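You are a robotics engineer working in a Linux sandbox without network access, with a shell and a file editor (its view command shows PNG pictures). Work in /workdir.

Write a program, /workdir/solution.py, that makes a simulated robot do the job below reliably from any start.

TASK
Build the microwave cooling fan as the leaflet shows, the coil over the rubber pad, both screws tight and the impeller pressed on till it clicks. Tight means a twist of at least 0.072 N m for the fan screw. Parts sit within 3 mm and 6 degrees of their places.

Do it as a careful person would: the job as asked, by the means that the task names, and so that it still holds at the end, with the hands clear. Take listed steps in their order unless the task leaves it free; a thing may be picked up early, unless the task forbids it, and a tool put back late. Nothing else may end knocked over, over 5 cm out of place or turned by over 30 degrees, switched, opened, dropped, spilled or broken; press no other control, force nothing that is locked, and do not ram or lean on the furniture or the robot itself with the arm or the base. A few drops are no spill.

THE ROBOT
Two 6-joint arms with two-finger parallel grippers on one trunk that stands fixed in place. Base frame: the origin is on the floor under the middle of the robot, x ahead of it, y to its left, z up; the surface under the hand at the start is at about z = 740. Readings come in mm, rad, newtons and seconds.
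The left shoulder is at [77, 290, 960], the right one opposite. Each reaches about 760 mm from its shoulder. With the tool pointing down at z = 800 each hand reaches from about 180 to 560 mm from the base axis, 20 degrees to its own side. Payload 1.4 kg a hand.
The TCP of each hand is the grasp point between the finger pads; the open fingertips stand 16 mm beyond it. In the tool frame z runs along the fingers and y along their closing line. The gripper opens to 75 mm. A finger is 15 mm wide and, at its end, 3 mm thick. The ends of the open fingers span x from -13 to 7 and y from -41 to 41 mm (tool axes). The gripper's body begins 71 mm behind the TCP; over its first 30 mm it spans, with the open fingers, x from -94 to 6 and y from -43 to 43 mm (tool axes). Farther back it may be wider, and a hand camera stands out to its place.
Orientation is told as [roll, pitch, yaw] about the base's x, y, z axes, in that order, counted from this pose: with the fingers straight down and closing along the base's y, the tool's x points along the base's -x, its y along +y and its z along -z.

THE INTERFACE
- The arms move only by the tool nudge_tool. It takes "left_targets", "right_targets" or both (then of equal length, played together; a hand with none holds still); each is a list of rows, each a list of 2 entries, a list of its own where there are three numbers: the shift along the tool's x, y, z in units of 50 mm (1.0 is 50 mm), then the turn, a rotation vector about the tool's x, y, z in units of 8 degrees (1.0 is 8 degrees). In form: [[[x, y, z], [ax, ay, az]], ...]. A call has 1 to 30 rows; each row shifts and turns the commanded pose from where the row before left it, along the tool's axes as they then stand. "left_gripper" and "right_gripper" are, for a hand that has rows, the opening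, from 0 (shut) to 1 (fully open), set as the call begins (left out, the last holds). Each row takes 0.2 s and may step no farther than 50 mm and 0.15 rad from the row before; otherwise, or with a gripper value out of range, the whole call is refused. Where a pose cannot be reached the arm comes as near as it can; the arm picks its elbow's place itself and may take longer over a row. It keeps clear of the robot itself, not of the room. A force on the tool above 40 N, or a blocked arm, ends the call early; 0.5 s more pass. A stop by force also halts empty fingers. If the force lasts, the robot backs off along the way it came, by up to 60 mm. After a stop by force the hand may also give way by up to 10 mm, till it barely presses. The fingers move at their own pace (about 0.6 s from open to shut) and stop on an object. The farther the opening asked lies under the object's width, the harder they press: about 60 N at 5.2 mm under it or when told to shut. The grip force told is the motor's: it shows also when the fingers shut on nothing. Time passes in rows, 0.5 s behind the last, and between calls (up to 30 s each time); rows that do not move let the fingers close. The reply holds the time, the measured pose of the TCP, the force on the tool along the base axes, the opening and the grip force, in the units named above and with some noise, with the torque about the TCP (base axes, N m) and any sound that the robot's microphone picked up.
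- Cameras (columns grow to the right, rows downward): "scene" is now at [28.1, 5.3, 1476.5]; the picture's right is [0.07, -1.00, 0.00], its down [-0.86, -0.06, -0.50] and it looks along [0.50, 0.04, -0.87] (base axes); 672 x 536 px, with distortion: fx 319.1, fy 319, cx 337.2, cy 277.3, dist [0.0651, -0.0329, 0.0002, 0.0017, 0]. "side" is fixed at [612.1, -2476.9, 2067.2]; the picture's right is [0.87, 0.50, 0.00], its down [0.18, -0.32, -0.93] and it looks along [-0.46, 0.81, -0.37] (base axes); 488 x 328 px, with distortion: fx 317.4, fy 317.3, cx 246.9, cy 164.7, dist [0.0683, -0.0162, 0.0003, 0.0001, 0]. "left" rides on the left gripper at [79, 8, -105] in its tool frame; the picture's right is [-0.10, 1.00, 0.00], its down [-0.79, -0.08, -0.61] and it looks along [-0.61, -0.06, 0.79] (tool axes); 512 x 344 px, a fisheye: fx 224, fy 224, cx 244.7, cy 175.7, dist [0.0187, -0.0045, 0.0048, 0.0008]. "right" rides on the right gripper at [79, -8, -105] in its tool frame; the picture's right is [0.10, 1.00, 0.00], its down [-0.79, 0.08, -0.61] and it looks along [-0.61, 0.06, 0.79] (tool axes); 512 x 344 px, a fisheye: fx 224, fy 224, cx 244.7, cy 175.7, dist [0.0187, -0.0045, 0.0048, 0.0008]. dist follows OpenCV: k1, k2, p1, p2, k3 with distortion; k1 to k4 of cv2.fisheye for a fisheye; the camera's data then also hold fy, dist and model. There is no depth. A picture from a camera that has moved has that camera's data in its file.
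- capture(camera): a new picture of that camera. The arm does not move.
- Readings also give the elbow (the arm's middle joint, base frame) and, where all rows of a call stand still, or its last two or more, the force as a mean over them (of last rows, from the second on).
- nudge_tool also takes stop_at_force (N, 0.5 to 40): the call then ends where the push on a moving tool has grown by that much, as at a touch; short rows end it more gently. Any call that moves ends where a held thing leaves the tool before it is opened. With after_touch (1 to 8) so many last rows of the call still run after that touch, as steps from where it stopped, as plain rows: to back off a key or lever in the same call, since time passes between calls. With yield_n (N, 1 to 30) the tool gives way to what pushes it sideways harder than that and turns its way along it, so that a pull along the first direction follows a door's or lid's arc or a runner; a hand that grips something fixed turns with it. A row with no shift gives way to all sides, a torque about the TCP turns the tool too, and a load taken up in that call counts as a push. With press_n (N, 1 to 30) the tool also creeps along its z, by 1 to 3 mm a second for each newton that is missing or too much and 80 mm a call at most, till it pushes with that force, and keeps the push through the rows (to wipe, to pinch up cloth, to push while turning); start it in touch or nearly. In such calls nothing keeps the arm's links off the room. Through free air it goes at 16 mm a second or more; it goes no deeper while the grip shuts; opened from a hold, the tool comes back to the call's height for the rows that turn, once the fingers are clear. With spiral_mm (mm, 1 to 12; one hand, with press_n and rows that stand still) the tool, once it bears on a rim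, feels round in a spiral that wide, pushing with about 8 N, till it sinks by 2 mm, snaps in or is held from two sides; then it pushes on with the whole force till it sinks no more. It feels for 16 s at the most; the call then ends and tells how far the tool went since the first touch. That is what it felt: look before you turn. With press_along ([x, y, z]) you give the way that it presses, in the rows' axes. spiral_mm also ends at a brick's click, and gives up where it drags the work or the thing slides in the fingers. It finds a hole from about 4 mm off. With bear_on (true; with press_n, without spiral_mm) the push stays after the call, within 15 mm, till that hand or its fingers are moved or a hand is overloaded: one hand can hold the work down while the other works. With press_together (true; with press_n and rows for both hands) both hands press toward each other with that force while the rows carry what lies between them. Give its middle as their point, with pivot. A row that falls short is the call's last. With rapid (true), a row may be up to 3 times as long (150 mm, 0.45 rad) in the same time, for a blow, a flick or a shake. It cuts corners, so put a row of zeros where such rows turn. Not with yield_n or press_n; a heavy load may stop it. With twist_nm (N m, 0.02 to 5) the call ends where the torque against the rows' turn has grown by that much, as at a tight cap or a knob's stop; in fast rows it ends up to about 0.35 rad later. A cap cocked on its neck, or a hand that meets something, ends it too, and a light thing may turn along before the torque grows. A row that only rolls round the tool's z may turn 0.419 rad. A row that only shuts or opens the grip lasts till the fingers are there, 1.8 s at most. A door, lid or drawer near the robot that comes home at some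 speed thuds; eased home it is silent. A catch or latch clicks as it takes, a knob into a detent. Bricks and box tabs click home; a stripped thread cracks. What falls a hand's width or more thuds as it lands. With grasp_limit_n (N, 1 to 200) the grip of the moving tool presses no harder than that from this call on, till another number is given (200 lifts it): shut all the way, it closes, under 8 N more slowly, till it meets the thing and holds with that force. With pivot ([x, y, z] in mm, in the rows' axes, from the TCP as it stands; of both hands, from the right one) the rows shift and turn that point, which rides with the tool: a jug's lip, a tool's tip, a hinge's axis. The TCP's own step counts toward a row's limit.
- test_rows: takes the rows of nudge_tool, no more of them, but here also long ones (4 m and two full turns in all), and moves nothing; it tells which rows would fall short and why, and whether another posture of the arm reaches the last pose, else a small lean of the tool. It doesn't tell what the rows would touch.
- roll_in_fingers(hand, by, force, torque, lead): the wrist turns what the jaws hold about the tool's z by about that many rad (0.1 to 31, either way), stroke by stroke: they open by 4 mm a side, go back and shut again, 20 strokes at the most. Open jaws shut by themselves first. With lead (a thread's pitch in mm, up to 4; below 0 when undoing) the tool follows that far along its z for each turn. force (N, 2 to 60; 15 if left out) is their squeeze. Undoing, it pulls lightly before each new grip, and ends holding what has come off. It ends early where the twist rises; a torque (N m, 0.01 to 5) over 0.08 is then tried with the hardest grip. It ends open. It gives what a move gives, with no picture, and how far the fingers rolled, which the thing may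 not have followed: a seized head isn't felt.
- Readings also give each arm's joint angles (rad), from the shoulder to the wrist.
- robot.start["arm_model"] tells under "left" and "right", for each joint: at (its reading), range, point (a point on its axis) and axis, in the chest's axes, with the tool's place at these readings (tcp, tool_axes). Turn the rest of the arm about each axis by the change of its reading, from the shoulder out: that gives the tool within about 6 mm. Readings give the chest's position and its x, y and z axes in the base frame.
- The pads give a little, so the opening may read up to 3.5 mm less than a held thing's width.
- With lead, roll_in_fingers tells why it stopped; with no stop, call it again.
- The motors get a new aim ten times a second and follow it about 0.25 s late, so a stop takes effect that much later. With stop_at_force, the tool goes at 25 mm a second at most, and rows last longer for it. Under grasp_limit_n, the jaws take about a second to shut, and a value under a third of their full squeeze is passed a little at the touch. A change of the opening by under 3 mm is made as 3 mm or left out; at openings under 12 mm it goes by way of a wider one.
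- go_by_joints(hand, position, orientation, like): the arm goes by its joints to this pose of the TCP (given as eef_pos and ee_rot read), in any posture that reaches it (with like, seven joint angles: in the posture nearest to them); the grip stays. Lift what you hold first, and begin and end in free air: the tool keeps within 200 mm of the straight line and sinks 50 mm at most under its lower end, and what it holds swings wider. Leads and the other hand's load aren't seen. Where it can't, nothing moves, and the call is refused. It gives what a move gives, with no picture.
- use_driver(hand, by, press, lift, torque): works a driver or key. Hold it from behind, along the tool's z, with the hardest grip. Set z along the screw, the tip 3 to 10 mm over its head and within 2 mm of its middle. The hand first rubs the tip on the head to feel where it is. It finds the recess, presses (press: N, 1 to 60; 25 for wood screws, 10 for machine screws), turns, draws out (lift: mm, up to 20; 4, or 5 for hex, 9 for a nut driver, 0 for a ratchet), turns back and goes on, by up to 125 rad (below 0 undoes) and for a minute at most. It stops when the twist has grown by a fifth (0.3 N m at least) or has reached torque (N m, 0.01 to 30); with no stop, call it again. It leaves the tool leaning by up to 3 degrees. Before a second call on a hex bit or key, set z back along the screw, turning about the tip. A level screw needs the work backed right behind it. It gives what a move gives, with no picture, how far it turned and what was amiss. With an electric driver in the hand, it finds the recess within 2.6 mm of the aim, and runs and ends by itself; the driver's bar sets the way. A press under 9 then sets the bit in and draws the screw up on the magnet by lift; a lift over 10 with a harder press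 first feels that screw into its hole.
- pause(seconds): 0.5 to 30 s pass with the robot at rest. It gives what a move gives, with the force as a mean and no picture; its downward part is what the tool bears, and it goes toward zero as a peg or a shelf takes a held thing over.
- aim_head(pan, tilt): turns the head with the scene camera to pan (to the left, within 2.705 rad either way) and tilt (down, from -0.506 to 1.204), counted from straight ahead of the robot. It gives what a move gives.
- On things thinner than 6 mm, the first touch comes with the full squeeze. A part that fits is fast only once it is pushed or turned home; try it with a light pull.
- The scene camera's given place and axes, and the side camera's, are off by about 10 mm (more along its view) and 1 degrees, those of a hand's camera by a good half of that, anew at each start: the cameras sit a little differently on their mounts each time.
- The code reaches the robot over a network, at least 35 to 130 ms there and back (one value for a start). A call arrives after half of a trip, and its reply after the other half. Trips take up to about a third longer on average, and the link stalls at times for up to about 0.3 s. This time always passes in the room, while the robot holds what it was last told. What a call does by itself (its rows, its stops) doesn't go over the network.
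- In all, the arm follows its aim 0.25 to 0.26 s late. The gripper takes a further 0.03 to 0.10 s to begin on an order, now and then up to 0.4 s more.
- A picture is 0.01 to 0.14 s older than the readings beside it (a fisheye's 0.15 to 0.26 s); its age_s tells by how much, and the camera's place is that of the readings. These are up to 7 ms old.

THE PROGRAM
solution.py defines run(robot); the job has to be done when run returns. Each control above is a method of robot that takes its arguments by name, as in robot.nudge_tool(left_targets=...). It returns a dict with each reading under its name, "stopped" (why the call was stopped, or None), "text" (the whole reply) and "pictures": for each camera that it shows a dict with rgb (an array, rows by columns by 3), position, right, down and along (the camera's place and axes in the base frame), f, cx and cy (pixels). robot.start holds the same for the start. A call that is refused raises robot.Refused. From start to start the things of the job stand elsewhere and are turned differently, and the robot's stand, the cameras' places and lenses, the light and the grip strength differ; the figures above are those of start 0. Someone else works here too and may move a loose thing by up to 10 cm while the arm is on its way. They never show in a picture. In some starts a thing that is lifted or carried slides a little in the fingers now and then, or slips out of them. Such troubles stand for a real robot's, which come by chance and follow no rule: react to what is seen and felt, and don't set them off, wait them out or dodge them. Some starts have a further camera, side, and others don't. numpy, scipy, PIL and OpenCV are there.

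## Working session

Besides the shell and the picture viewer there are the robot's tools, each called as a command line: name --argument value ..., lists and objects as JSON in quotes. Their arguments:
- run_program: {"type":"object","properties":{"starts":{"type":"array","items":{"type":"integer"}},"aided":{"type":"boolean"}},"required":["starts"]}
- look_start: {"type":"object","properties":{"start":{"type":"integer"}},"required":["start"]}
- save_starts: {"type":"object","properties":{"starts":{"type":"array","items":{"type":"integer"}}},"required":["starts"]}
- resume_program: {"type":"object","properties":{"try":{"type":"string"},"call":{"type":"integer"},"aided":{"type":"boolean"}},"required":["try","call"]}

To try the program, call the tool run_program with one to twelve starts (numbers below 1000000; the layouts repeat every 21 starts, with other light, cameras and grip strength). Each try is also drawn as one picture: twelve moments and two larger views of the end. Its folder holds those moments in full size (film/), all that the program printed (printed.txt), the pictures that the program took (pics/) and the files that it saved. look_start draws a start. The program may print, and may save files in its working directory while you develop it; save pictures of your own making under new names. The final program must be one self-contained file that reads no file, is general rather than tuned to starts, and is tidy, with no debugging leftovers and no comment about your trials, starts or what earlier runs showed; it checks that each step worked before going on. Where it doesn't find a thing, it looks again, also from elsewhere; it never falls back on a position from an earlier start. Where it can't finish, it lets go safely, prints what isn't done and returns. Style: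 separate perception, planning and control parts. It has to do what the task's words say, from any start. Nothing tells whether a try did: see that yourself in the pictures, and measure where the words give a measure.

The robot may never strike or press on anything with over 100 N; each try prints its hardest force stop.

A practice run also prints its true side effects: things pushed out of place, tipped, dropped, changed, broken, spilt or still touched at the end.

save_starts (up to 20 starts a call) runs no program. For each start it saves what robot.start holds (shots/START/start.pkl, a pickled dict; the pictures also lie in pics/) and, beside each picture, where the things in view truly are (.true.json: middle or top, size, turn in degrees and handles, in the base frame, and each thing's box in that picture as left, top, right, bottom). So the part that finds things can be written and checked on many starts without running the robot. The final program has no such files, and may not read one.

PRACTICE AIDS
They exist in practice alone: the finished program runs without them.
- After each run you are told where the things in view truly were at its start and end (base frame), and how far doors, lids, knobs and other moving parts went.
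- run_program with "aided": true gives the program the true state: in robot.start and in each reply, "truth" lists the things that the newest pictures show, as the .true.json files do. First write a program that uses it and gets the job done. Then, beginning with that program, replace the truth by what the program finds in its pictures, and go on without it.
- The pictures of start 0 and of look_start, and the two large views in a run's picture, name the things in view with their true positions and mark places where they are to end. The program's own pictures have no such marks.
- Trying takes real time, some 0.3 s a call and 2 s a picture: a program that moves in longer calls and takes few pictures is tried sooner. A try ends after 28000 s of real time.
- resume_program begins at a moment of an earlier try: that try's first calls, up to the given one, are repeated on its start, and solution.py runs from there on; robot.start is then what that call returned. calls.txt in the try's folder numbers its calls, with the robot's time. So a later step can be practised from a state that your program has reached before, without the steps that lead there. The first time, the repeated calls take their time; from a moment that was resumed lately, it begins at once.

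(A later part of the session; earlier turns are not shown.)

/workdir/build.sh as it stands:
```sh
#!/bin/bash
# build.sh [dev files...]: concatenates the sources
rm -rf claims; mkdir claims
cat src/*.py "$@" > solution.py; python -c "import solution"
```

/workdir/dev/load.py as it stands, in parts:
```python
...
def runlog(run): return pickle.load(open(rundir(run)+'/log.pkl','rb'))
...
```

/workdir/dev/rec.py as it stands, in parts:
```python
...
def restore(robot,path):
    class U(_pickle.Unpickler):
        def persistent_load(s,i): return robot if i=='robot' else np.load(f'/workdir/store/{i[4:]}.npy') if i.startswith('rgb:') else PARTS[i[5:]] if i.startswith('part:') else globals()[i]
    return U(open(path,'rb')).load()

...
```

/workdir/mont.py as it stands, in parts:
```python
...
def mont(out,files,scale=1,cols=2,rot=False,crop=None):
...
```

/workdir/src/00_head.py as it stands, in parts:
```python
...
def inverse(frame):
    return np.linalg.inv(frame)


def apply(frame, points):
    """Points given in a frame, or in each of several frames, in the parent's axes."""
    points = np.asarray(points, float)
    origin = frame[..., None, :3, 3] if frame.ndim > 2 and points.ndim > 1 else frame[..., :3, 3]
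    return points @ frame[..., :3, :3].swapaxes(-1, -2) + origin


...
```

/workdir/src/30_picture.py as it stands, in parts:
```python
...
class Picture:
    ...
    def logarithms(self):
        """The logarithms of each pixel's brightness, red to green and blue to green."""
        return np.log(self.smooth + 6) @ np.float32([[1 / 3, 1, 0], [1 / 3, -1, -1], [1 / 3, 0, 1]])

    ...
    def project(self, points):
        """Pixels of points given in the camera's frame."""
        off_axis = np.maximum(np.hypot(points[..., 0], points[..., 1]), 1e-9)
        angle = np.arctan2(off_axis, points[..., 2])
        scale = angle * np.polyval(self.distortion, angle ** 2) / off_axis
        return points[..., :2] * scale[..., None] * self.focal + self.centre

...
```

```bash
cd /workdir && cat src/80_handle.py src/85_screw.py src/90_job.py dev/rec.py dev/r2.py
```

```text
# ======================================================================
# Control: handling the parts
# ======================================================================

SOFT_SQUEEZE = 10.0
GAP = 5.0


class Gone(Failed):
    """A thing is not where it was last seen."""

    def __init__(self, thing):
        super().__init__(f"the {thing.part.name} is not where it was")
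        self.thing = thing


def pick(crew, grasp):
    """Takes a loose thing up. Returns False, with empty fingers, if it lies otherwise than planned for."""
    arm, thing, bench = grasp.arm, grasp.thing, crew.bench
    crew.approach(arm, moved(grasp.tool, PICK_HOVER * UP), grasp.opening)
    planned, frame = thing.frame, bench.resight(thing, arm.photograph())
    if frame is None:
        raise Gone(thing)
    thing.frame = frame
    if norm(to_twist(inverse(planned) @ frame)[3:]) > 0.2:
        return False
    for attempt in range(3):
        in_hand = close_in(bench, grasp)
        error = apply(in_hand, grasp.grip.point) - apply(grasp.in_hand, grasp.grip.point)
        say('   ', now(), 'in hand error', error) #DBG
        if norm(error * (1, 0.6, 0.6)) < 2.0 + 0.8 * attempt:
            break
        arm.rise(16)
    else:
        raise Failed(f"the fingers do not come down round the {thing.part.name}")
    arm.grip(0, grasp_limit_n=SOFT_SQUEEZE if thing.part.soft else 200)
    load = Load(thing.part, grasp.grip, in_hand)
    say('   ', now(), 'closed %.1f %.1f N'%(arm.opening, arm.squeeze), load.in_hand[:3,3]) #DBG
    if not load.least_opening < arm.opening < grasp.grip.width + 1.5 + 12 * bool(grasp.askew):
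        raise Failed(f"the fingers did not get hold of the {thing.part.name}")
    bench.remove(thing)
    arm.take(load)
    arm.rise(PICK_HOVER - 6)
    say('   ', now(), 'lifted %.1f %.1f N'%(arm.opening, arm.squeeze)) #DBG
    return True


def close_in(bench, grasp):
    """Brings the open fingers down round a thing. Returns its pose in the tool's frame."""
    arm, thing = grasp.arm, grasp.thing
    arm.land(arm.hover_for(grasp.tool, GAP * grasp.on_table))
    bench.follow(thing, arm.photograph())
    if arm.trim(grasp.tool, Hand.PAD, 1.0, level=not grasp.on_table) > 4 or not grasp.on_table:
        return inverse(arm.tool) @ thing.frame
    arm.dip(Hand.PAD, apply(grasp.tool, Hand.PAD)[2], 9.0)
    picture = arm.photograph()
    above = Hand.lowest(arm.tool, arm.opening) - Hand.lowest(grasp.tool, arm.opening)
    say('   ', now(), 'contact above %.1f'%above) #DBG
    if abs(above) < 4:
        thing.frame = along_ray(thing.frame, picture.camera[:3, 3], above)
    bench.follow(thing, picture)
    return inverse(arm.tool) @ thing.frame


def set_down(crew, arm, frame):
    """Puts the load on the table in this pose."""
    load = arm.load
    crew.approach(arm, moved(frame @ inverse(load.in_hand), PLACE_HOVER * UP))
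    load.resight(arm.photograph())
    arm.glide(moved(frame @ inverse(load.in_hand), 1.0 * UP), speed=60, press=6.0)
    thing = load.at(arm.tool)
    thing.frame = moved(frame, (thing.frame - frame)[:3, 3] * (1, 1, 0))
    arm.ease()
    arm.release(arm.opening + 18)
    crew.bench.loose.append(thing)
    arm.rise(PICK_HOVER)


class Fitting:
    """Brings the load of an arm onto its guide, and down to its seat."""

    SUNK = 3.5
    PRESS = 13.0

    def __init__(self, crew, arm, slot, goal):
        self.crew, self.bench, self.arm, self.slot, self.load = crew, crew.bench, arm, slot, arm.load
        self.base = self.bench.base.frame
        self.turned = (inverse(self.base) @ goal)[:3, :3]
        self.clicked = False

    def tool_for(self, point):
        """The hand's pose that has the part's origin at this point of the base's frame."""
        return self.base @ pose(self.turned, point) @ inverse(self.load.in_hand)

    @property
    def place(self):
        """The part's pose in the base's frame."""
        return inverse(self.base) @ self.arm.tool @ self.load.in_hand

    @property
    def depth(self):
        return self.slot.entry - self.place[2, 3]

    def look(self):
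        picture = self.arm.photograph()
        self.load.resight(picture)
        held = self.load.at(picture.tool)
        self.base = self.bench.sight_base(picture, held)
        if self.base is None:
            raise Gone(self.bench.base)
        for thing in self.bench.built:
            if thing.part is self.slot.guide:
                self.bench.sight_built(picture, self.base, thing, held)
        say('   ', now(), 'look: off entry', self.place[:3,3]-self.bench.entry(self.slot), 'turn', (rotation_vector(self.place[:3,:3]@self.turned.T)*1e3).round(), 'open %.1f'%self.arm.opening) #DBG
        return picture

    def come_over(self):
        """Brings the part over the assembly."""
        self.crew.approach(self.arm, self.tool_for(self.bench.entry(self.slot) * (1, 1, 0) + (self.bench.top + PLACE_HOVER) * UP))
        self.look()

    def touch_down(self):
        """Lowers the part onto its guide as exactly as may be, and rubs it about if it does not sink."""
        arm, entry = self.arm, self.bench.entry(self.slot)
        over = [self.tool_for(entry * (1, 1, 0) + (self.place[2, 3] - 10) * UP)] * bool(self.depth < -32)
        arm.land(*over, arm.hover_for(self.tool_for(entry), GAP), speed=60)
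        self.look()
        goal, origin = self.tool_for(self.bench.entry(self.slot)), self.load.in_hand[:3, 3]
        miss = arm.trim(goal, origin, 0.35, span=POST_X * self.slot.part.keyed)
        arm.dip(origin, apply(goal, origin)[2], self.PRESS)
        say('   ', now(), 'trim miss %.2f dip depth %.1f'%(miss, self.depth), self.place[:3,3]-self.bench.entry(self.slot)) #DBG
        if self.depth < self.SUNK:
            arm.rub()
            say('   ', now(), 'rub depth %.1f'%self.depth, self.place[:3,3]-self.bench.entry(self.slot)) #DBG

    def engage(self):
        """Feels for the guide, again and again till the part sinks onto it."""
        arm, slot, load = self.arm, self.slot, self.load
        for attempt in range(7):
            self.touch_down()
            picture = self.look()
            if self.depth > self.SUNK and norm((self.place[:3, 3] - self.bench.entry(slot))[:2]) < 2.5:
                return
            if slot.part is IMPELLER and self.press_home():
                return
            if abs(self.depth) < self.SUNK:
                touching = along_ray(load.at(arm.tool).frame, picture.camera[:3, 3], 0.7 * self.depth)
                load.in_hand = inverse(arm.tool) @ touching
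            arm.rise(13 + max(self.depth, 0))
        raise Failed(f"the {slot.part.name} does not go onto the {slot.guide.name}")

    def press_home(self):
        """Pushes ever harder. Returns whether the part has clicked."""
        arm = self.arm
        arm.heard = ""
        for force in (10, 16, 22, 28, 33):
            arm.push(force)
            say('   ', now(), 'push', force, self.place[:3,3]-self.slot.frame[:3,3], arm.reply[arm.side+'_ft_force']) #DBG
            if "click" in arm.heard:
                break
        arm.ease(5)
        self.clicked = "click" in arm.heard
        return self.clicked

    def seat(self):
        """Slides the part down its guide, shaking it free where it sticks."""
        arm, slot = self.arm, self.slot
        if slot.part is IMPELLER:
            return self.clicked or self.press_home()
        arm.glide(self.tool_for(slot.frame[:3, 3] + UP), speed=50, press=7.0)
        for attempt in range(3):
            say('   ', now(), 'seat', self.place[:3,3]-slot.frame[:3,3], arm.reply[arm.side+'_ft_force']) #DBG
            if self.place[2, 3] < slot.seat + (1.0 if slot.part is BLUE_BRIDGE else 4.0):
                return
            arm.rub()
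            arm.push(6.0 + 3 * attempt)
        say('    NOT SEATED') #DBG

    def let_go(self):
        arm = self.arm
        self.look() #DBG
        self.bench.built.append(Thing(self.slot.part, pose(self.turned, self.slot.frame[:3, 3])))
        arm.ease()
        arm.release(self.load.grip.width + RELEASE_ROOM)
        arm.rise(max(TABLE_Z + self.bench.top + 12 - Hand.lowest(arm.tool, arm.opening), 25))
        picture = arm.photograph()
        base = self.bench.sight_base(picture)
        if base is not None:
            self.bench.sight_built(picture, base, self.bench.built[-1])


class Screwing:
    """Turns a standing screw down with the fingers, till they slip on its head with a twist that is tight enough."""

    LEAST_TWIST = 0.11
    WIDE = 22.0

    def __init__(self, crew, screw):
        self.crew, self.bench, self.screw = crew, crew.bench, screw
        self.swing = plan_screwing(crew.arms, crew.bench, screw)
        if self.swing is None:
            raise Failed("no hand can turn the screw where it stands")
        self.arm, self.base = self.swing.arm, self.bench.base.frame
        say(now(), 'SWING', self.arm.side, self.swing.rolls[[0,-1]], np.array(self.swing.info)) #DBG

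    @property
    def foot(self):
        return apply(self.base, np.r_[self.screw.frame[:2, 3], BRIDGE_TOP])

    def look(self):
        picture = self.arm.photograph()
        self.base = self.bench.sight_base(picture)
        if self.base is None:
            raise Gone(self.bench.base)
        self.bench.sight_screw(picture, self.base, self.screw)

    def path(self):
        return wrist_path(self.arm, self.arm.joints, self.foot, self.swing.rolls)

    def come_round(self):
        """Brings the open fingers down round the head, a little over the bridge."""
        arm, tool = self.arm, self.arm.calibration.tool(self.swing.joints)
        self.crew.approach(arm, raised(arm.calibration, tool, 36), self.WIDE)
        self.look()
        tool = moved(tool, self.foot - apply(tool, SCREW_PAD))
        tool = moved(tool, (self.foot[2] + 4.5 - Hand.lowest(tool, SCREW_OPENING)) * UP)
        arm.land(raised(arm.calibration, tool, 12), tool, speed=60)
        self.look()

    def stroke(self, squeeze, press=0.0):
        """Goes back with open fingers, grips and turns. Returns the twist that the wrist exerts at the end."""
        arm, path = self.arm, self.path()
        arm.sweep(path[path[:, 5] < arm.joints[5]][::-1], wait=2, opening=SCREW_OPENING, grasp_limit_n=200)
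        back = apply(arm.tool, SCREW_PAD) - self.foot #DBG
        arm.grip(0, grasp_limit_n=squeeze)
        held = arm.opening, arm.squeeze, apply(arm.tool, SCREW_PAD) - self.foot #DBG
        path = self.path()
        arm.sweep(path[1:], press=press)
        twist = Slack.STIFFNESS[3:] * (path[-1] - arm.joints)[3:] @ (path[-1] - path[-2])[3:] / (path[-1, 5] - path[-2, 5])
        say('   ', now(), 't%.0f'%arm.reply['t'], 'back', back.round(1), 'held %.1f %.0fN'%held[:2], held[2].round(1), 'end', (apply(arm.tool, SCREW_PAD) - self.foot).round(1), 'low %.1f'%(Hand.lowest(arm.tool,arm.opening)-self.foot[2]), 'twist %.3f'%twist, 'Mz', arm.reply[arm.side+'_moment'][2], screws(arm.robot)) #DBG
        return twist

    def touch_bridge(self):
        arm = self.arm
        arm.grip(SCREW_OPENING, grasp_limit_n=200)
        arm.sweep(self.path()[len(self.swing.rolls) // 2:][::-1])
        arm.dip(SCREW_PAD, apply(arm.tool, SCREW_PAD)[2] + self.foot[2] - Hand.lowest(arm.tool, arm.opening), 8.0)
        arm.ease()
        say('    touched', Hand.lowest(arm.tool,arm.opening)-self.foot[2]) #DBG

    def run(self):
        self.come_round()
        for _ in range(4):
            self.stroke(12, press=6.0)
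        self.touch_bridge()
        self.look()
        twists = []
        for count in range(64):
            twists.append(self.stroke(14))
            if len(twists) > 5 and min(twists[-2:]) > np.median(twists) + 0.045:
                break
            if count % 8 == 7:
                self.touch_bridge()
                self.look()
        for squeeze in SQUEEZES:
            self.stroke(squeeze)
        self.arm.release(self.WIDE - 4)
        self.arm.rise(42)
        self.look()


# ======================================================================
# The job
# ======================================================================

def fetch(crew, slot):
    """Gets a part for this slot into a hand. Returns the arm and the pose in which the part is to end."""
    bench = crew.bench
    for _ in range(8):
        if not any(thing.part is slot.part for thing in bench.loose):
            crew.seek(slot.part)
        transfer = plan_fetch(crew.arms, bench, slot)
        if transfer is None:
            raise Failed(f"no {slot.part.name} lies within reach")
        grasp = transfer.grasp
        say(now(), 'PLAN', slot.part.name, grasp.arm.side, 'relay' if transfer.relay else '', 'cost %.1f'%transfer.cost, grasp.thing.middle, 'tilt %.2f %.2f'%(np.pi-lean(grasp.tool), np.pi-lean(transfer.goal@inverse(grasp.in_hand))), 'J6 %.1f'%grasp.arm.calibration.joints(transfer.goal@inverse(grasp.in_hand))[0][5], 'grip', grasp.grip.width) #DBG
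        try:
            if not pick(crew, grasp):
                continue
        except Gone:
            say('  GONE') #DBG
            bench.remove(grasp.thing)
            crew.seek(slot.part, grasp.thing.middle)
            continue
        if not transfer.relay:
            return grasp.arm, transfer.goal
        set_down(crew, grasp.arm, transfer.goal)
    raise Failed(f"the {slot.part.name} could not be taken up")


def fill(crew, slot):
    arm, goal = fetch(crew, slot)
    fitting = Fitting(crew, arm, slot, goal)
    fitting.come_over()
    fitting.engage()
    fitting.seat()
    fitting.let_go()

import pickle as _pickle, zlib as _zlib, os as _os, time as _time
np.set_printoptions(precision=2,suppress=True,linewidth=170)
class Recorder:
    def __init__(s,robot): s._r=robot; s.start=robot.start; s.Refused=robot.Refused; s.log=[]; s.first=0; s.truth=robot.start.get('truth'); s.all=[]; s.note()
    def note(s):
        for t in s.truth or []:
            s.all=[o for o in s.all if o['name']!=t['name'] or norm(np.array(o['centre'])-t['centre'])>6]+[t]
    def __getattr__(s,name):
        def call(**k):
            r=getattr(s._r,name)(**k); s.log.append((name,k,{a:b for a,b in r.items() if a not in('pictures',)}))
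            extra=[l for l in r['text'].split('\n') if l and 'joints allow' not in l and not l.startswith(('left_','right_','chest','head','t:','truth','The truth'))]
            if extra and name!='capture': say('    >>',now(),name,' | '.join(extra)[:330])
            if r.get('truth'): s.truth=r['truth']; s.note()
            return r
        return call
    def save(s): _pickle.dump((s.start,s.log),open('log.pkl','wb'))
def true_things(truth,name):
    truth=truth['things'] if isinstance(truth,dict) else truth
    return [planar(*t['centre'][:2],np.radians(t['yaw'])) for t in truth if t['name']==name]
_out=[]
def say(*a):
    if not _out: _out.append(open('say.txt','w'))
    print(*a,file=_out[0],flush=True)
PARTS={p.name:p for p in list(globals().values()) if isinstance(p,Part)}
class _P(_pickle.Pickler):
    def persistent_id(s,o):
        if isinstance(o,Recorder): return 'robot'
        if isinstance(o,type) and globals().get(o.__name__) is o and o.__module__==Recorder.__module__: return o.__name__
        if 'PARTS' in globals() and isinstance(o,Part): return 'part:'+o.name
        if isinstance(o,np.ndarray) and o.dtype==np.uint8 and o.ndim==3 and o.size>3e5:
            h='%08x%08x'%(_zlib.crc32(o.tobytes()),_zlib.adler32(o.tobytes())); p=f'/workdir/store/{h}.npy'
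            if not _os.path.exists(p): np.save(p,o)
            return 'rgb:'+h
    def reducer_override(s,o):
        if type(o).__module__==Recorder.__module__ and not isinstance(o,type) and hasattr(o,'__dict__') and not callable(o):
            return _copyreg._reconstructor,(type(o),object,None),{k:v for k,v in vars(o).items() if k not in('tones','clear','skin','ball','reply','heard')}|({'heard':''} if hasattr(o,'heard') else {})
        return NotImplemented
import copyreg as _copyreg
def checkpoint(robot,name,state):
    _P(open(f'ck_{name}.pkl','wb')).dump(state); say('CHECKPOINT',name,'call',robot.first+len(robot.log),'t',max([r.get('t',0) for _,_,r in robot.log[-9:]]+[0]),'cpu %.0f'%_time.process_time())
def restore(robot,path):
    class U(_pickle.Unpickler):
        def persistent_load(s,i): return robot if i=='robot' else np.load(f'/workdir/store/{i[4:]}.npy') if i.startswith('rgb:') else PARTS[i[5:]] if i.startswith('part:') else globals()[i]
    return U(open(path,'rb')).load()

import os as _os
def claim():
    for i in range(99):
        try: _os.mkdir(f'/workdir/claims/{i}'); return i
        except FileExistsError: pass

DBG=[]; SEEN=[]; ROBOT=[]
def now(): return '[%d]'%(ROBOT[0].first+len(ROBOT[0].log)) if ROBOT else ''
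def seen(tag,sight,fit,before,*more):
    if not ROBOT: return
    d=fit.frame[:3,3]-before[:3,3]; r=rotation_vector(fit.frame[:3,:3]@before[:3,:3].T)
    say('  ~',now(),tag,'q%.2f n%d'%(fit.quality,fit.count),'d',d.round(1),(r*1e3).round().astype(int),*more)
    im=draw([(sight,fit.frame)],size=300,pad=14); cv2.putText(im,now()+tag,(2,12),0,.42,(0,0,255),1); _os.makedirs('seen',exist_ok=True); SEEN.append(tag); n='seen/%04d_%03d'%(ROBOT[0].first+len(ROBOT[0].log),len(SEEN)); cv2.imwrite(n+'.jpg',im); _P(open(n+'.pkl','wb')).dump((tag,sight,fit,before))
def draw(items,scale=4,pad=12,size=None,gamma=.7,flip=True):
    """items: (sight, frame)"""
    pts=[s.edges(M)[1:] for s,M in items]; rgb=items[0][0].picture.rgb
    A=np.vstack([p for p,_ in pts]+[np.empty((0,2))])
    if not len(A): A=np.array([[0,0],[512,344]])
    lo=np.maximum(A.min(0)-pad,0).astype(int); hi=np.minimum(A.max(0)+pad,[512,344]).astype(int)
    if size: scale=size/(hi-lo).max()
    im=cv2.resize((255*(rgb[lo[1]:hi[1],lo[0]:hi[0],::-1]/255.)**gamma).astype(np.uint8),None,fx=scale,fy=scale,interpolation=cv2.INTER_CUBIC)
    for (px,n),col in zip(pts,[(0,255,0),(255,0,255),(255,255,0),(0,0,255)]*9):
        for p,m in zip((px-lo+.5)*scale-.5,n):
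            t=np.array([m[1],-m[0]])*1.5; cv2.line(im,tuple(np.rint((p-t)*8).astype(int)),tuple(np.rint((p+t)*8).astype(int)),col,1,cv2.LINE_AA,3)
    return np.ascontiguousarray(im[::-1,::-1]) if flip else im

NAMES={'rubber grommet':GROMMET,'brass spacer':SPACER,'thrust collar':COLLAR,'flat bearing bridge':FLAT_BRIDGE,'blue bearing bridge':BLUE_BRIDGE,'fan rotor':ROTOR,'fan stator':STATOR,'fan impeller':IMPELLER,'fan screw':SCREW,'fan base':BASE}
def report(robot,reach=75):
    """true poses, in the base's frame, of what is near the base"""
    B=[t for t in robot.truth or [] if t['name']=='fan base']
    if not B: return say('   truth: no base in view')
    F=inverse(planar(*B[0]['centre'][:2],np.radians(B[0]['yaw']))); out=[]
    for t in robot.truth:
        p=apply(F,t['centre'])
        if norm(p[:2])<reach and t is not B[0]: out.append('%s(%.0f %.0f %.0f y%d t%d)'%(t['name'].split()[-1],*p,(t['yaw']-B[0]['yaw']+180)%360-180,t['tilt']))
    say('   truth: base',B[0]['centre'],B[0]['yaw'],B[0]['tilt'],*out)
def screws(robot): return ' '.join('(z%d y%d t%d)'%(t['centre'][2]-740,t['yaw'],t['tilt']) for t in robot.truth or [] if t['name']=='fan screw' and t['centre'][2]>790)
SQUEEZES=[14,20,20]
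def run(robot):
    robot=Recorder(robot); ROBOT.append(robot); k=claim(); crew=Crew(robot)
    try:
        crew.wake()
        if k==0: trunk(robot,crew)
        crew.glance(); crew.tour(); checkpoint(robot,'0',crew)
        say('missing',[p.name for p in Bench.SEARCH_ORDER if crew.bench.missing(p)])
        for i,slot in enumerate(LEAFLET):
            fill(crew,slot); report(robot); checkpoint(robot,str(i+1),crew)
            if slot.part is SCREW:
                SQUEEZES[:]=[14,20,20,26,32,40,50,60] if i==11 and k%2 else [14,20,20]
                Screwing(crew,crew.bench.built[-1]).run(); report(robot); checkpoint(robot,str(i+1)+'t',crew)
    except Failed as e: say('FAILED',e); report(robot)
    finally: checkpoint(robot,'end',crew); robot.save()
def trunk(robot,crew):
    arm=crew.arms[1]; out=[]
    for y in (-200,-100,0,80):
        for yaw in (-.9,0,.9,1.8):
            for z,pitch in ((757,0),(757,.4),(900,0)):
                goals=[tool_pose((x,y,z),yaw,pitch) for x in range(330,120,-10)]
                rows=[]; at=arm.aim
                for g in goals:
                    t=to_twist(inverse(at)@g); rows.append([(t[:3]/50).tolist(),(t[3:]/np.radians(8)).tolist()]); at=g
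                try: out.append((y,yaw,z,pitch,robot._r.test_rows(right_targets=rows)['text']))
                except Exception as e: out.append((y,yaw,z,pitch,str(e)))
                robot.first+=1
    _pickle.dump(out,open('trunk.pkl','wb'))
```

```bash
cd /workdir && cat dev/d2.py dev/tools.py dev/load.py dev/sl.sh dev/st.py mont.py; ls runs | tail -12; ls runs/019_start9 | head -30; grep -c . runs/019_start9/say.txt
```

```text
exec(open('/workdir/dev/load.py').read())
def ring(d,arg):
    s=Shape(1.5); s.cylinders.append((0,0,d['c'],10-d['c'],d['R'])); s.circle(0,0,10,d['rt']).circle(0,0,0,d['rb']).circle(0,0,10,d['h']); 
    return s
class RS(Shape):
    pass
def ring(d,arg):
    s=Shape(1.5); s.cylinders.append((0,0,0,10,d['R'])); s.circle(0,0,10,d['rt']).circle(0,0,0,d['rb']).circle(0,0,10,d['h'])
    s.hides=lambda eye,p,grown=-.15: Shape(1).cylinder(0,0,(0,10),min(d['rt'],d['rb'])).hides(eye,p,grown)
    return s
for name,R in (('spacer',6.9),('grommet',9.)):
  for kind in ('resight','held'):
    groups=[]
    for f in sorted(glob.glob('runs/018_start*/seen/*.pkl')):
        tag,s,fit,before=restore(None,f)
        if tag==kind+' '+name and lean(fit.frame) <4:
            groups.append(dict(sights=[(s.picture,s.camera,0,s.screens)],frame=fit.frame,expected=fit.frame,spread=(1,1,.5,.01,.01,.01)))
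    print(name,kind,len(groups)); bundle(groups,ring,dict(R=R,rt=R-.5,rb=R-.3,h=4.5),['R','rt','rb','h'],iters=6,sig=.7,reaches=(2,1.5,1.5))
import pickle,glob,sys,time
from types import SimpleNamespace as NS
from mont import mont
np.set_printoptions(precision=2,suppress=True,linewidth=170)
def draw(items,scale=4,pad=12,size=None,gamma=.7,flip=True):
    """items: (sight, frame)"""
    pts=[s.edges(M)[1:] for s,M in items]; rgb=items[0][0].picture.rgb
    A=np.vstack([p for p,_ in pts]+[np.empty((0,2))])
    if not len(A): A=np.array([[0,0],[512,344]])
    lo=np.maximum(A.min(0)-pad,0).astype(int); hi=np.minimum(A.max(0)+pad,[512,344]).astype(int)
    if size: scale=size/(hi-lo).max()
    im=cv2.resize((255*(rgb[lo[1]:hi[1],lo[0]:hi[0],::-1]/255.)**gamma).astype(np.uint8),None,fx=scale,fy=scale,interpolation=cv2.INTER_CUBIC)
    for (px,n),col in zip(pts,[(0,255,0),(255,0,255),(255,255,0),(0,0,255)]*9):
        for p,m in zip((px-lo+.5)*scale-.5,n):
            t=np.array([m[1],-m[0]])*1.5; cv2.line(im,tuple(np.rint((p-t)*8).astype(int)),tuple(np.rint((p+t)*8).astype(int)),col,1,cv2.LINE_AA,3)
    return np.ascontiguousarray(im[::-1,::-1]) if flip else im
def bundle(groups,make,d,keys,iters=4,sig=1.5,reaches=(3,2,1.5)):
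    """groups: list of dict(sights=[(picture,camera,arg,screens)],frame,expected,spread); make(d,arg)->Shape"""
    d0=dict(d)
    for it in range(iters):
        H=np.eye(len(keys))/sig**2; b=-np.array([d[k]-d0[k] for k in keys])/sig**2; Q=[]; cache={}
        def shapes(arg):
            if arg not in cache: cache[arg]=[make(d,arg)]+[make({**d,k:d[k]+1e-4},arg) for k in keys]
            return cache[arg]
        for g in groups:
            S=[Sight(p,shapes(a)[0],c,sc) for p,c,a,sc in g['sights']]; f=fit_pose(S,g['frame'],np.diag(np.array(g['spread'],float)**2),reaches,g['expected']); g['frame']=M=f.frame; g['fit']=f; g['S']=S; Q.append(f.quality)
            AA=[];BB=[];rr=[];ww=[]
            for s,(p,c,a,sc) in zip(S,g['sights']):
                T=inverse(c)@M; eye=inverse(T)[:3,3]; P,px,n=s.edges(M)
                if not len(P): continue
                allp=s.shape.edges(eye)[0]; idx=norm(allp[None]-P[:,None]).argmin(1)
                A=[]
                for x in shapes(a)[1:]:
                    e=x.edges(eye)[0]; A.append(((p.project(apply(T,e[idx]))-px)*n).sum(1)/1e-4 if len(e)==len(allp) else np.zeros(len(idx)))
                B,r,w=s.linearised(M,2); AA.append(np.array(A).T);BB.append(B);rr.append(r);ww.append(w/(1+(r/.7)**2)*2)
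            if not AA: continue
            A,B,r,w=map(np.concatenate,(AA,BB,rr,ww)); Pr=np.diag(1/np.array(g['spread'],float)**2); dr=to_twist(inverse(g['expected'])@M)
            Hb=np.linalg.inv(B.T@(B*w[:,None])+Pr); C=A.T@(B*w[:,None])
            H+=A.T@(A*w[:,None])-C@Hb@C.T; b+=A.T@(w*r)-C@Hb@(B.T@(w*r)-Pr@dr)
        for k,dx in zip(keys,np.linalg.solve(H,b)): d[k]+=dx
    sd=np.sqrt(np.diag(np.linalg.inv(H)))
    print('quality %.2f'%np.mean(Q),' '.join('%s=%.2f(%.2f)'%(k,d[k],s) for k,s in zip(keys,sd)))
    return d
import runpy,sys
exec(open('/workdir/solution.py').read())
if 'Recorder' not in globals(): exec(open('/workdir/dev/rec.py').read())
exec(open('/workdir/dev/tools.py').read())
def rundir(run): return f'/workdir/runs/{run}' if _os.path.isdir(f'/workdir/runs/{run}') else glob.glob(f'/workdir/runs/{run}*')[0]
def runlog(run): return pickle.load(open(rundir(run)+'/log.pkl','rb'))
def ck(run,name): return restore(None,rundir(run)+f'/ck_{name}.pkl')
#!/bin/bash
# sl.sh RUN FROM TO [grep -v pattern]: log between two patterns
awk -v a="$2" -v b="$3" '$0~a{p=1} p{print} p&&b!=""&&$0~b{exit}' runs/$1/say.txt | grep -v "${4:-^  ~}" | sed 's/  */ /g' | cut -c1-${W:-140}
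import sys,re,glob
for f in sorted(glob.glob(f'/workdir/runs/{sys.argv[1]}*/say.txt')):
    out=[]; last=''
    for l in open(f):
        n=lambda s:[float(x) for x in re.findall(r'-?\d+\.?\d*',s)]
        if ' PLAN ' in l:
            m=re.search(r'PLAN (.*?) (left|right) (relay)?.*tilt (\S+) (\S+) J6 (\S+)',l); out.append('\n  %s %s%s t%s/%s j%s:'%(m[1][:6],m[2][0],' RELAY' if m[3] else '',m[4],m[5],m[6]))
        elif 'contact above' in l: out.append('c%.1f'%n(l)[-1])
        elif 'trim miss' in l: v=n(l); out.append('| m%.1f d%.1f'%(v[1],v[2])); last='dip' if v[2]<3.5 else ''
        elif 'rub depth' in l: out.append('r%.1f'%n(l)[1])
        elif 'look: off' in l and last=='dip': out.append('L%.1f'%-n(l)[3]); last=''
        elif '] seat' in l: out.append('s%.1f'%n(l)[3])
        elif 'GONE' in l or 'FAILED' in l: out.append(l.strip()[:70])
    print(f.split('/')[3],*out)
import sys,cv2,numpy as np
# usage: mont.py out scale cols rot files...
def mont(out,files,scale=1,cols=2,rot=False,crop=None):
    ims=[]
    for f in files:
        im=cv2.imread(f) if isinstance(f,str) else f
        if crop: im=im[crop[1]:crop[3],crop[0]:crop[2]]
        if rot: im=im[::-1,::-1]
        im=cv2.resize(im,None,fx=scale,fy=scale,interpolation=cv2.INTER_CUBIC)
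        if isinstance(f,str): cv2.putText(im,f.split('/')[-1],(5,18),0,.6,(0,0,255),2)
        ims.append(im)
    h=max(i.shape[0] for i in ims);w=max(i.shape[1] for i in ims)
    ims=[cv2.copyMakeBorder(i,0,h-i.shape[0],0,w-i.shape[1],0) for i in ims]
    while len(ims)%cols: ims.append(ims[0]*0)
    cv2.imwrite(out,np.vstack([np.hstack(ims[i:i+cols]) for i in range(0,len(ims),cols)]))
if __name__=='__main__': mont(sys.argv[1],sys.argv[5:],float(sys.argv[2]),int(sys.argv[3]),int(sys.argv[4]))
016_start8
016_start9
017_start1
017_start5
018_start1
018_start5
019_start1
019_start13
019_start3
019_start5
019_start8
019_start9
calls.txt
ck_0.pkl
ck_1.pkl
ck_10.pkl
ck_2.pkl
ck_3.pkl
ck_4.pkl
ck_5.pkl
ck_6.pkl
ck_7.pkl
ck_8.pkl
ck_9.pkl
ck_end.pkl
film
film.png
log.pkl
pics
printed.txt
say.txt
seen
solution.py
423
```

```bash
cd /workdir && for s in 8 9; do echo == $s; grep -E "screw" runs/019_start$s/say.txt | cut -c1-170 | head -24; done; python - <<'E'
import json,glob
d=json.load(open(glob.glob('shots/9/pics/*scene*.true.json')[0]))
for t in (d['things'] if isinstance(d,dict) else d): print({k:v for k,v in t.items() if k!='box'})
E
```

```text
== 8
[417] PLAN screw right  cost 1.7 [413.31 -51.93 744.44] tilt 0.50 0.92 J6 -0.8 grip 8.6
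  ~ [420] resight screw q0.57 n74 d [0.3 2.7 0. ] [  0   0 -59] colour 0.83 [np.float64(0.56), np.float64(0.43), np.float64(0.37), np.float64(0.57)]
  ~ [422] resight screw q0.58 n74 d [-1.2  2.5 -0. ] [ 0  0 33] colour 0.71 [np.float64(0.58)]
  ~ [425] resight screw q0.32 n74 d [ 0.9 -0.8 -0. ] [  0   0 214] colour 0.60 [np.float64(0.32)]
  ~ [429] held screw q0.40 n48 d [ 0.2  0.  -0. ] [0 6 0]  [13.18  0.02 22.5 ]
   truth: base [494.0, 92.0, 776.0] 107.0 0 grommet(22 -3 17 y-110 t0) spacer(22 -3 63 y-86 t0) spacer(-23 -2 35 y111 t0) grommet(-22 -3 17 y-86 t0) spacer(23 -3 35 y97 t
== 9
[363] PLAN screw left relay cost 2.6 [582.91  66.32 743.95] tilt 0.40 0.40 J6 1.0 grip 8.6
  ~ [366] resight screw q0.59 n69 d [ -9.7 -13.1  -0. ] [   0    0 1527] colour 0.53 [np.float64(0.58), np.float64(0.59), np.float64(0.29), np.float64(0.26)]
[366] PLAN screw left relay cost 2.8 [578.51  64.35 743.93] tilt 0.40 0.40 J6 -1.4 grip 8.6
  ~ [368] resight screw q0.54 n82 d [ 9.6 13.2 -0. ] [    0     0 -1403] colour 0.64 [np.float64(0.43), np.float64(0.36), np.float64(0.44), np.float64(0.54)]
[368] PLAN screw left relay cost 2.6 [583.84  66.89 743.92] tilt 0.50 0.50 J6 0.8 grip 8.6
  ~ [370] resight screw q0.55 n83 d [ 1.2 -3.9  0. ] [ 0  0 -2] colour 0.70 [np.float64(0.55), np.float64(0.42), np.float64(0.46), np.float64(0.54)]
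  ~ [372] resight screw q0.37 n82 d [-0.2  1.8 -0. ] [  0   0 -86] colour 0.55 [np.float64(0.37)]
  ~ [376] resight screw q0.52 n82 d [1.5 2.2 0. ] [   0    0 -103] colour 0.52 [np.float64(0.52)]
  ~ [379] resight screw q0.58 n83 d [-0.2 -2.9 -0.1] [ 0  0 43] colour 0.60 [np.float64(0.58)]
  ~ [384] resight screw q0.53 n83 d [ 1.4 -2.5 -0. ] [  0   0 -69] colour 0.62 [np.float64(0.53)]
  ~ [388] held screw q0.45 n52 d [-2.  -0.1 -3.9] [  0 123   0] slid [11.95 -0.06  6.52]
[392] PLAN screw right  cost 1.2 [339.6   -1.06 743.72] tilt 0.70 0.72 J6 -1.7 grip 8.6
  ~ [395] resight screw q0.44 n62 d [3.5 9.7 0. ] [   0    0 -293] colour 0.54 [np.float64(0.42), np.float64(0.39), np.float64(0.43), np.float64(0.44)]
[400] PLAN screw right relay cost 3.2 [636.88 -29.29 743.44] tilt 0.70 0.70 J6 1.5 grip 8.6
  ~ [402] resight screw q0.59 n70 d [0.7 3.9 0. ] [ 0  0 25] colour 0.65 [np.float64(0.59), np.float64(0.34), np.float64(0.41), np.float64(0.43)]
  ~ [404] resight screw q0.55 n70 d [ 2.  -0.8 -0. ] [0 0 1] colour 0.54 [np.float64(0.55)]
  ~ [407] resight screw q0.47 n70 d [0.8 1.1 0.1] [  0   0 -10] colour 0.57 [np.float64(0.47)]
  ~ [410] resight screw q0.43 n70 d [-0.5  0.1  0.1] [ 0  0 34] colour 0.59 [np.float64(0.43)]
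  ~ [413] resight screw q0.52 n70 d [0.9 0.3 0.1] [  0   0 -14] colour 0.47 [np.float64(0.52)]
FAILED the fingers did not get hold of the screw
{'name': 'fan base', 'centre': [459.0, 21.0, 776.0], 'size': [140.0, 115.0, 72.0], 'yaw': -86.0, 'tilt': 0, 'foot_top_z': [740.0, 812.0]}
{'name': 'rubber grommet', 'centre': [490.0, 129.0, 745.0], 'size': [18.0, 18.0, 10.0], 'yaw': 171.0, 'tilt': 0, 'foot_top_z': [740.0, 750.0]}
{'name': 'brass spacer', 'centre': [314.0, 276.0, 745.0], 'size': [14.0, 14.0, 10.0], 'yaw': -176.0, 'tilt': 0, 'foot_top_z': [740.0, 750.0]}
{'name': 'rubber grommet', 'centre': [337.0, 379.0, 745.0], 'size': [18.0, 18.0, 10.0], 'yaw': -160.0, 'tilt': 0, 'foot_top_z': [740.0, 750.0]}
{'name': 'brass spacer', 'centre': [566.0, -7.0, 745.0], 'size': [14.0, 14.0, 10.0], 'yaw': 118.0, 'tilt': 0, 'foot_top_z': [740.0, 750.0]}
{'name': 'brass spacer', 'centre': [352.0, -34.0, 745.0], 'size': [14.0, 14.0, 10.0], 'yaw': -118.0, 'tilt': 0, 'foot_top_z': [740.0, 750.0]}
{'name': 'flat bearing bridge', 'centre': [305.0, 24.0, 744.0], 'size': [61.0, 18.0, 8.0], 'yaw': -74.0, 'tilt': 0, 'foot_top_z': [740.0, 748.0]}
{'name': 'fan rotor', 'centre': [362.0, 181.0, 781.0], 'size': [27.0, 27.0, 82.0], 'yaw': 172.0, 'tilt': 0, 'foot_top_z': [740.0, 821.0]}
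{'name': 'fan stator', 'centre': [412.0, 355.0, 754.0], 'size': [59.0, 69.0, 30.0], 'yaw': 129.0, 'tilt': 8, 'foot_top_z': [734.0, 774.0]}
{'name': 'blue bearing bridge', 'centre': [310.0, 151.0, 746.0], 'size': [61.0, 18.0, 12.0], 'yaw': -107.0, 'tilt': 0, 'foot_top_z': [740.0, 752.0]}
{'name': 'thrust collar', 'centre': [370.0, -119.0, 745.0], 'size': [14.0, 14.0, 10.0], 'yaw': -38.0, 'tilt': 0, 'foot_top_z': [740.0, 750.0]}
{'name': 'fan impeller', 'centre': [564.0, -158.0, 753.0], 'size': [97.0, 97.0, 26.0], 'yaw': -88.0, 'tilt': 0, 'foot_top_z': [740.0, 766.0]}
{'name': 'fan screw block', 'centre': [442.0, -200.0, 748.0], 'size': [70.0, 32.0, 16.0], 'yaw': -90.0, 'tilt': 0, 'foot_top_z': [740.0, 756.0]}
{'name': 'stator rest', 'centre': [496.0, 310.0, 745.0], 'size': [72.0, 76.0, 11.0], 'yaw': -90.0, 'tilt': 0, 'foot_top_z': [740.0, 751.0]}
{'name': 'rotor block', 'centre': [552.0, 190.0, 749.0], 'size': [48.0, 48.0, 19.0], 'yaw': -90.0, 'tilt': 0, 'foot_top_z': [740.0, 759.0]}
{'name': 'green screwdriver', 'centre': [553.0, -318.0, 755.0], 'size': [204.0, 34.0, 31.0], 'yaw': 27.0, 'tilt': 0, 'foot_top_z': [740.0, 771.0], 'handles': [[503.0, -343.0, 755.0]]}
```

```bash
cd /workdir && ./build.sh dev/rec.py dev/r2.py && cat > dev/d3.py <<'E'
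exec(open('/workdir/dev/load.py').read())
ims=[]
for run in ('019_start8','019_start9'):
    st,log=runlog(run); S=set()
    for _,_,r in log:
        for t in r.get('truth') or []:
            if t['name']=='fan screw': S.add((tuple(t['centre']),tuple(t['size']),t['yaw'],t['tilt']))
    print(run,sorted(S))
    for f in sorted(glob.glob(f'runs/{run}/seen/*.pkl')):
        tag,s,fit,before=restore(None,f)
        if 'screw' in tag:
            c=s.picture.project(apply(inverse(s.camera)@fit.frame,(0,0,9))).astype(int)
            im=s.picture.rgb[max(c[1]-26,0):c[1]+26,max(c[0]-26,0):c[0]+26,::-1][::-1,::-1].astype(float)
            im=np.clip((im-im.min())/(im.max()-im.min())*255,0,255).astype(np.uint8)
            im=cv2.resize(im,(260,260),interpolation=cv2.INTER_CUBIC); cv2.putText(im,f[-12:-4],(2,12),0,.45,(0,0,255),1); ims.append(im)
mont('v/a.png',ims[:20],1,5)
E
rm -f v/a.png; python dev/d3.py
```

```text
019_start8 [((404.0, -45.0, 745.0), (9.0, 9.0, 18.0), -19.0, 79), ((405.0, -44.0, 770.0), (9.0, 9.0, 18.0), -19.0, 79), ((406.0, -43.0, 744.0), (9.0, 9.0, 18.0), -75.0, 79), ((491.0, 111.0, 869.0), (9.0, 9.0, 18.0), -71.0, 6), ((629.0, 110.0, 744.0), (9.0, 9.0, 18.0), -100.0, 79)]
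019_start9 [((339.0, -2.0, 772.0), (9.0, 9.0, 18.0), -13.0, 101), ((342.0, 2.0, 743.0), (9.0, 9.0, 18.0), 1.0, 80), ((343.0, 0.0, 752.0), (9.0, 9.0, 18.0), -8.0, 94), ((577.0, 53.0, 769.0), (9.0, 9.0, 18.0), 2.0, 102), ((582.0, 51.0, 753.0), (9.0, 9.0, 18.0), 2.0, 101), ((588.0, 49.0, 744.0), (9.0, 9.0, 18.0), 114.0, 79), ((639.0, -48.0, 744.0), (9.0, 9.0, 18.0), 80.0, 79), ((642.0, -46.0, 745.0), (9.0, 9.0, 18.0), 15.0, 91)]
```

View /workdir/v/a.png

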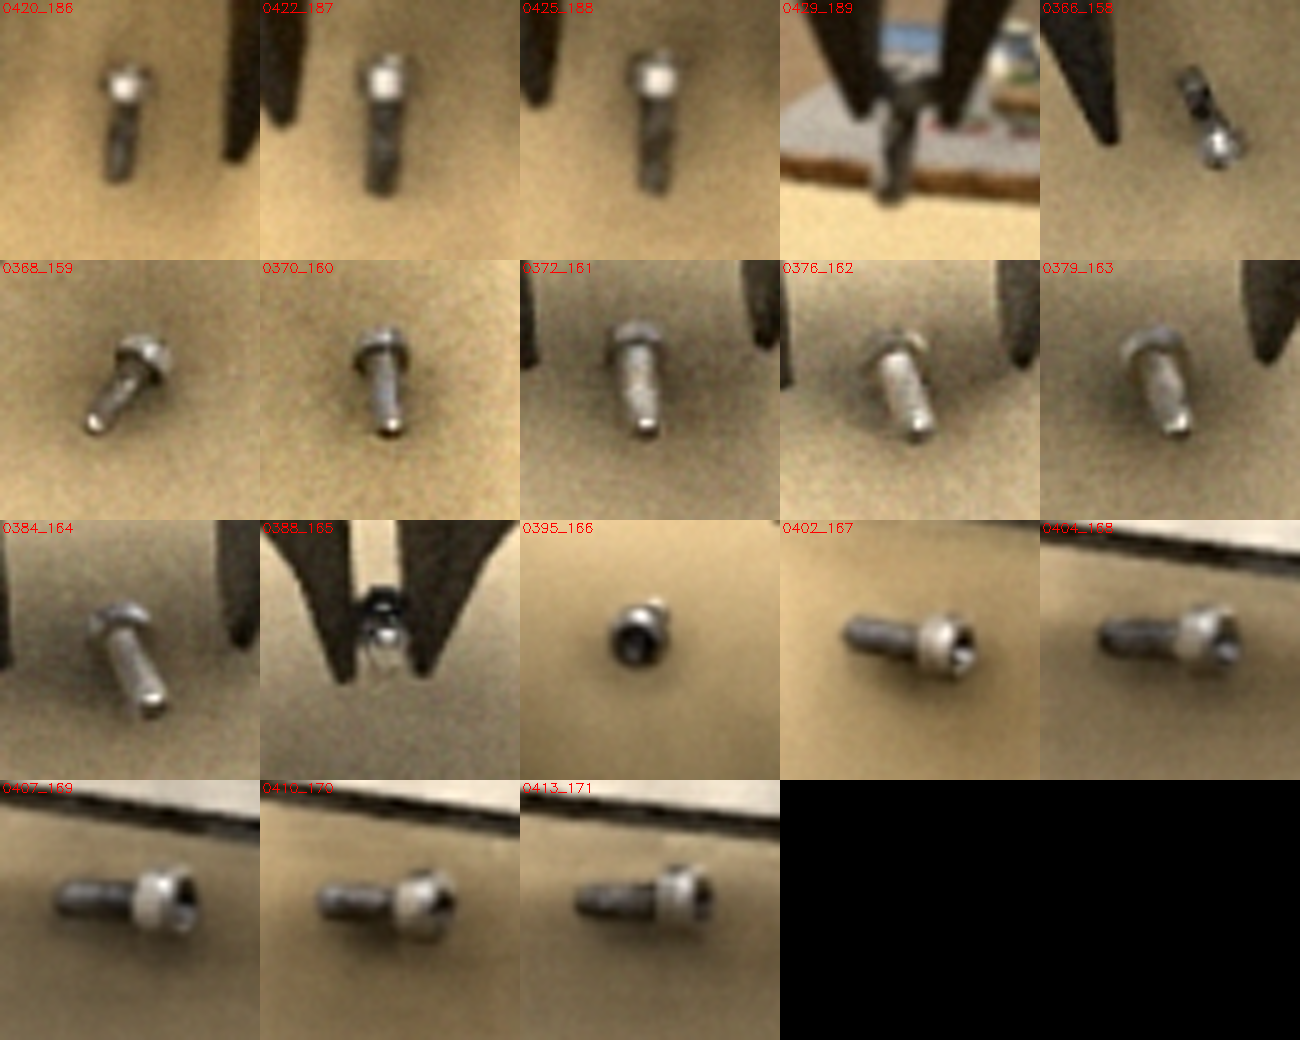

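```bash
cd /workdir && cat > dev/d3.py <<'E'
exec(open('/workdir/dev/load.py').read())
ims=[]
for run in ('019_start8','019_start9'):
    for f in sorted(glob.glob(f'runs/{run}/seen/*.pkl'))[-15:]:
        tag,s,fit,before=restore(None,f)
        if 'screw' in tag:
            c=s.picture.project(apply(inverse(s.camera)@fit.frame,(0,0,9))).astype(int)
            L=s.picture.logarithms[max(c[1]-22,0):c[1]+22,max(c[0]-22,0):c[0]+22][::-1,::-1]
            b=L[...,2]-L[...,1]; b=b-np.median(b)
            l=L[...,0]; l=l-cv2.medianBlur(np.uint8(l*40),21)/40
            im=np.hstack([np.clip(60+b*500,0,255),np.clip(128+l*200,0,255)]).astype(np.uint8)
            im=cv2.cvtColor(cv2.resize(im,None,fx=3.6,fy=3.6,interpolation=cv2.INTER_CUBIC),8); cv2.putText(im,f[-12:-4],(2,12),0,.45,(0,0,255),1); ims.append(im)
mont('v/a.png',ims[:20],1,4)
E
rm -f v/a.png; python dev/d3.py
```

```text
(no output)
```

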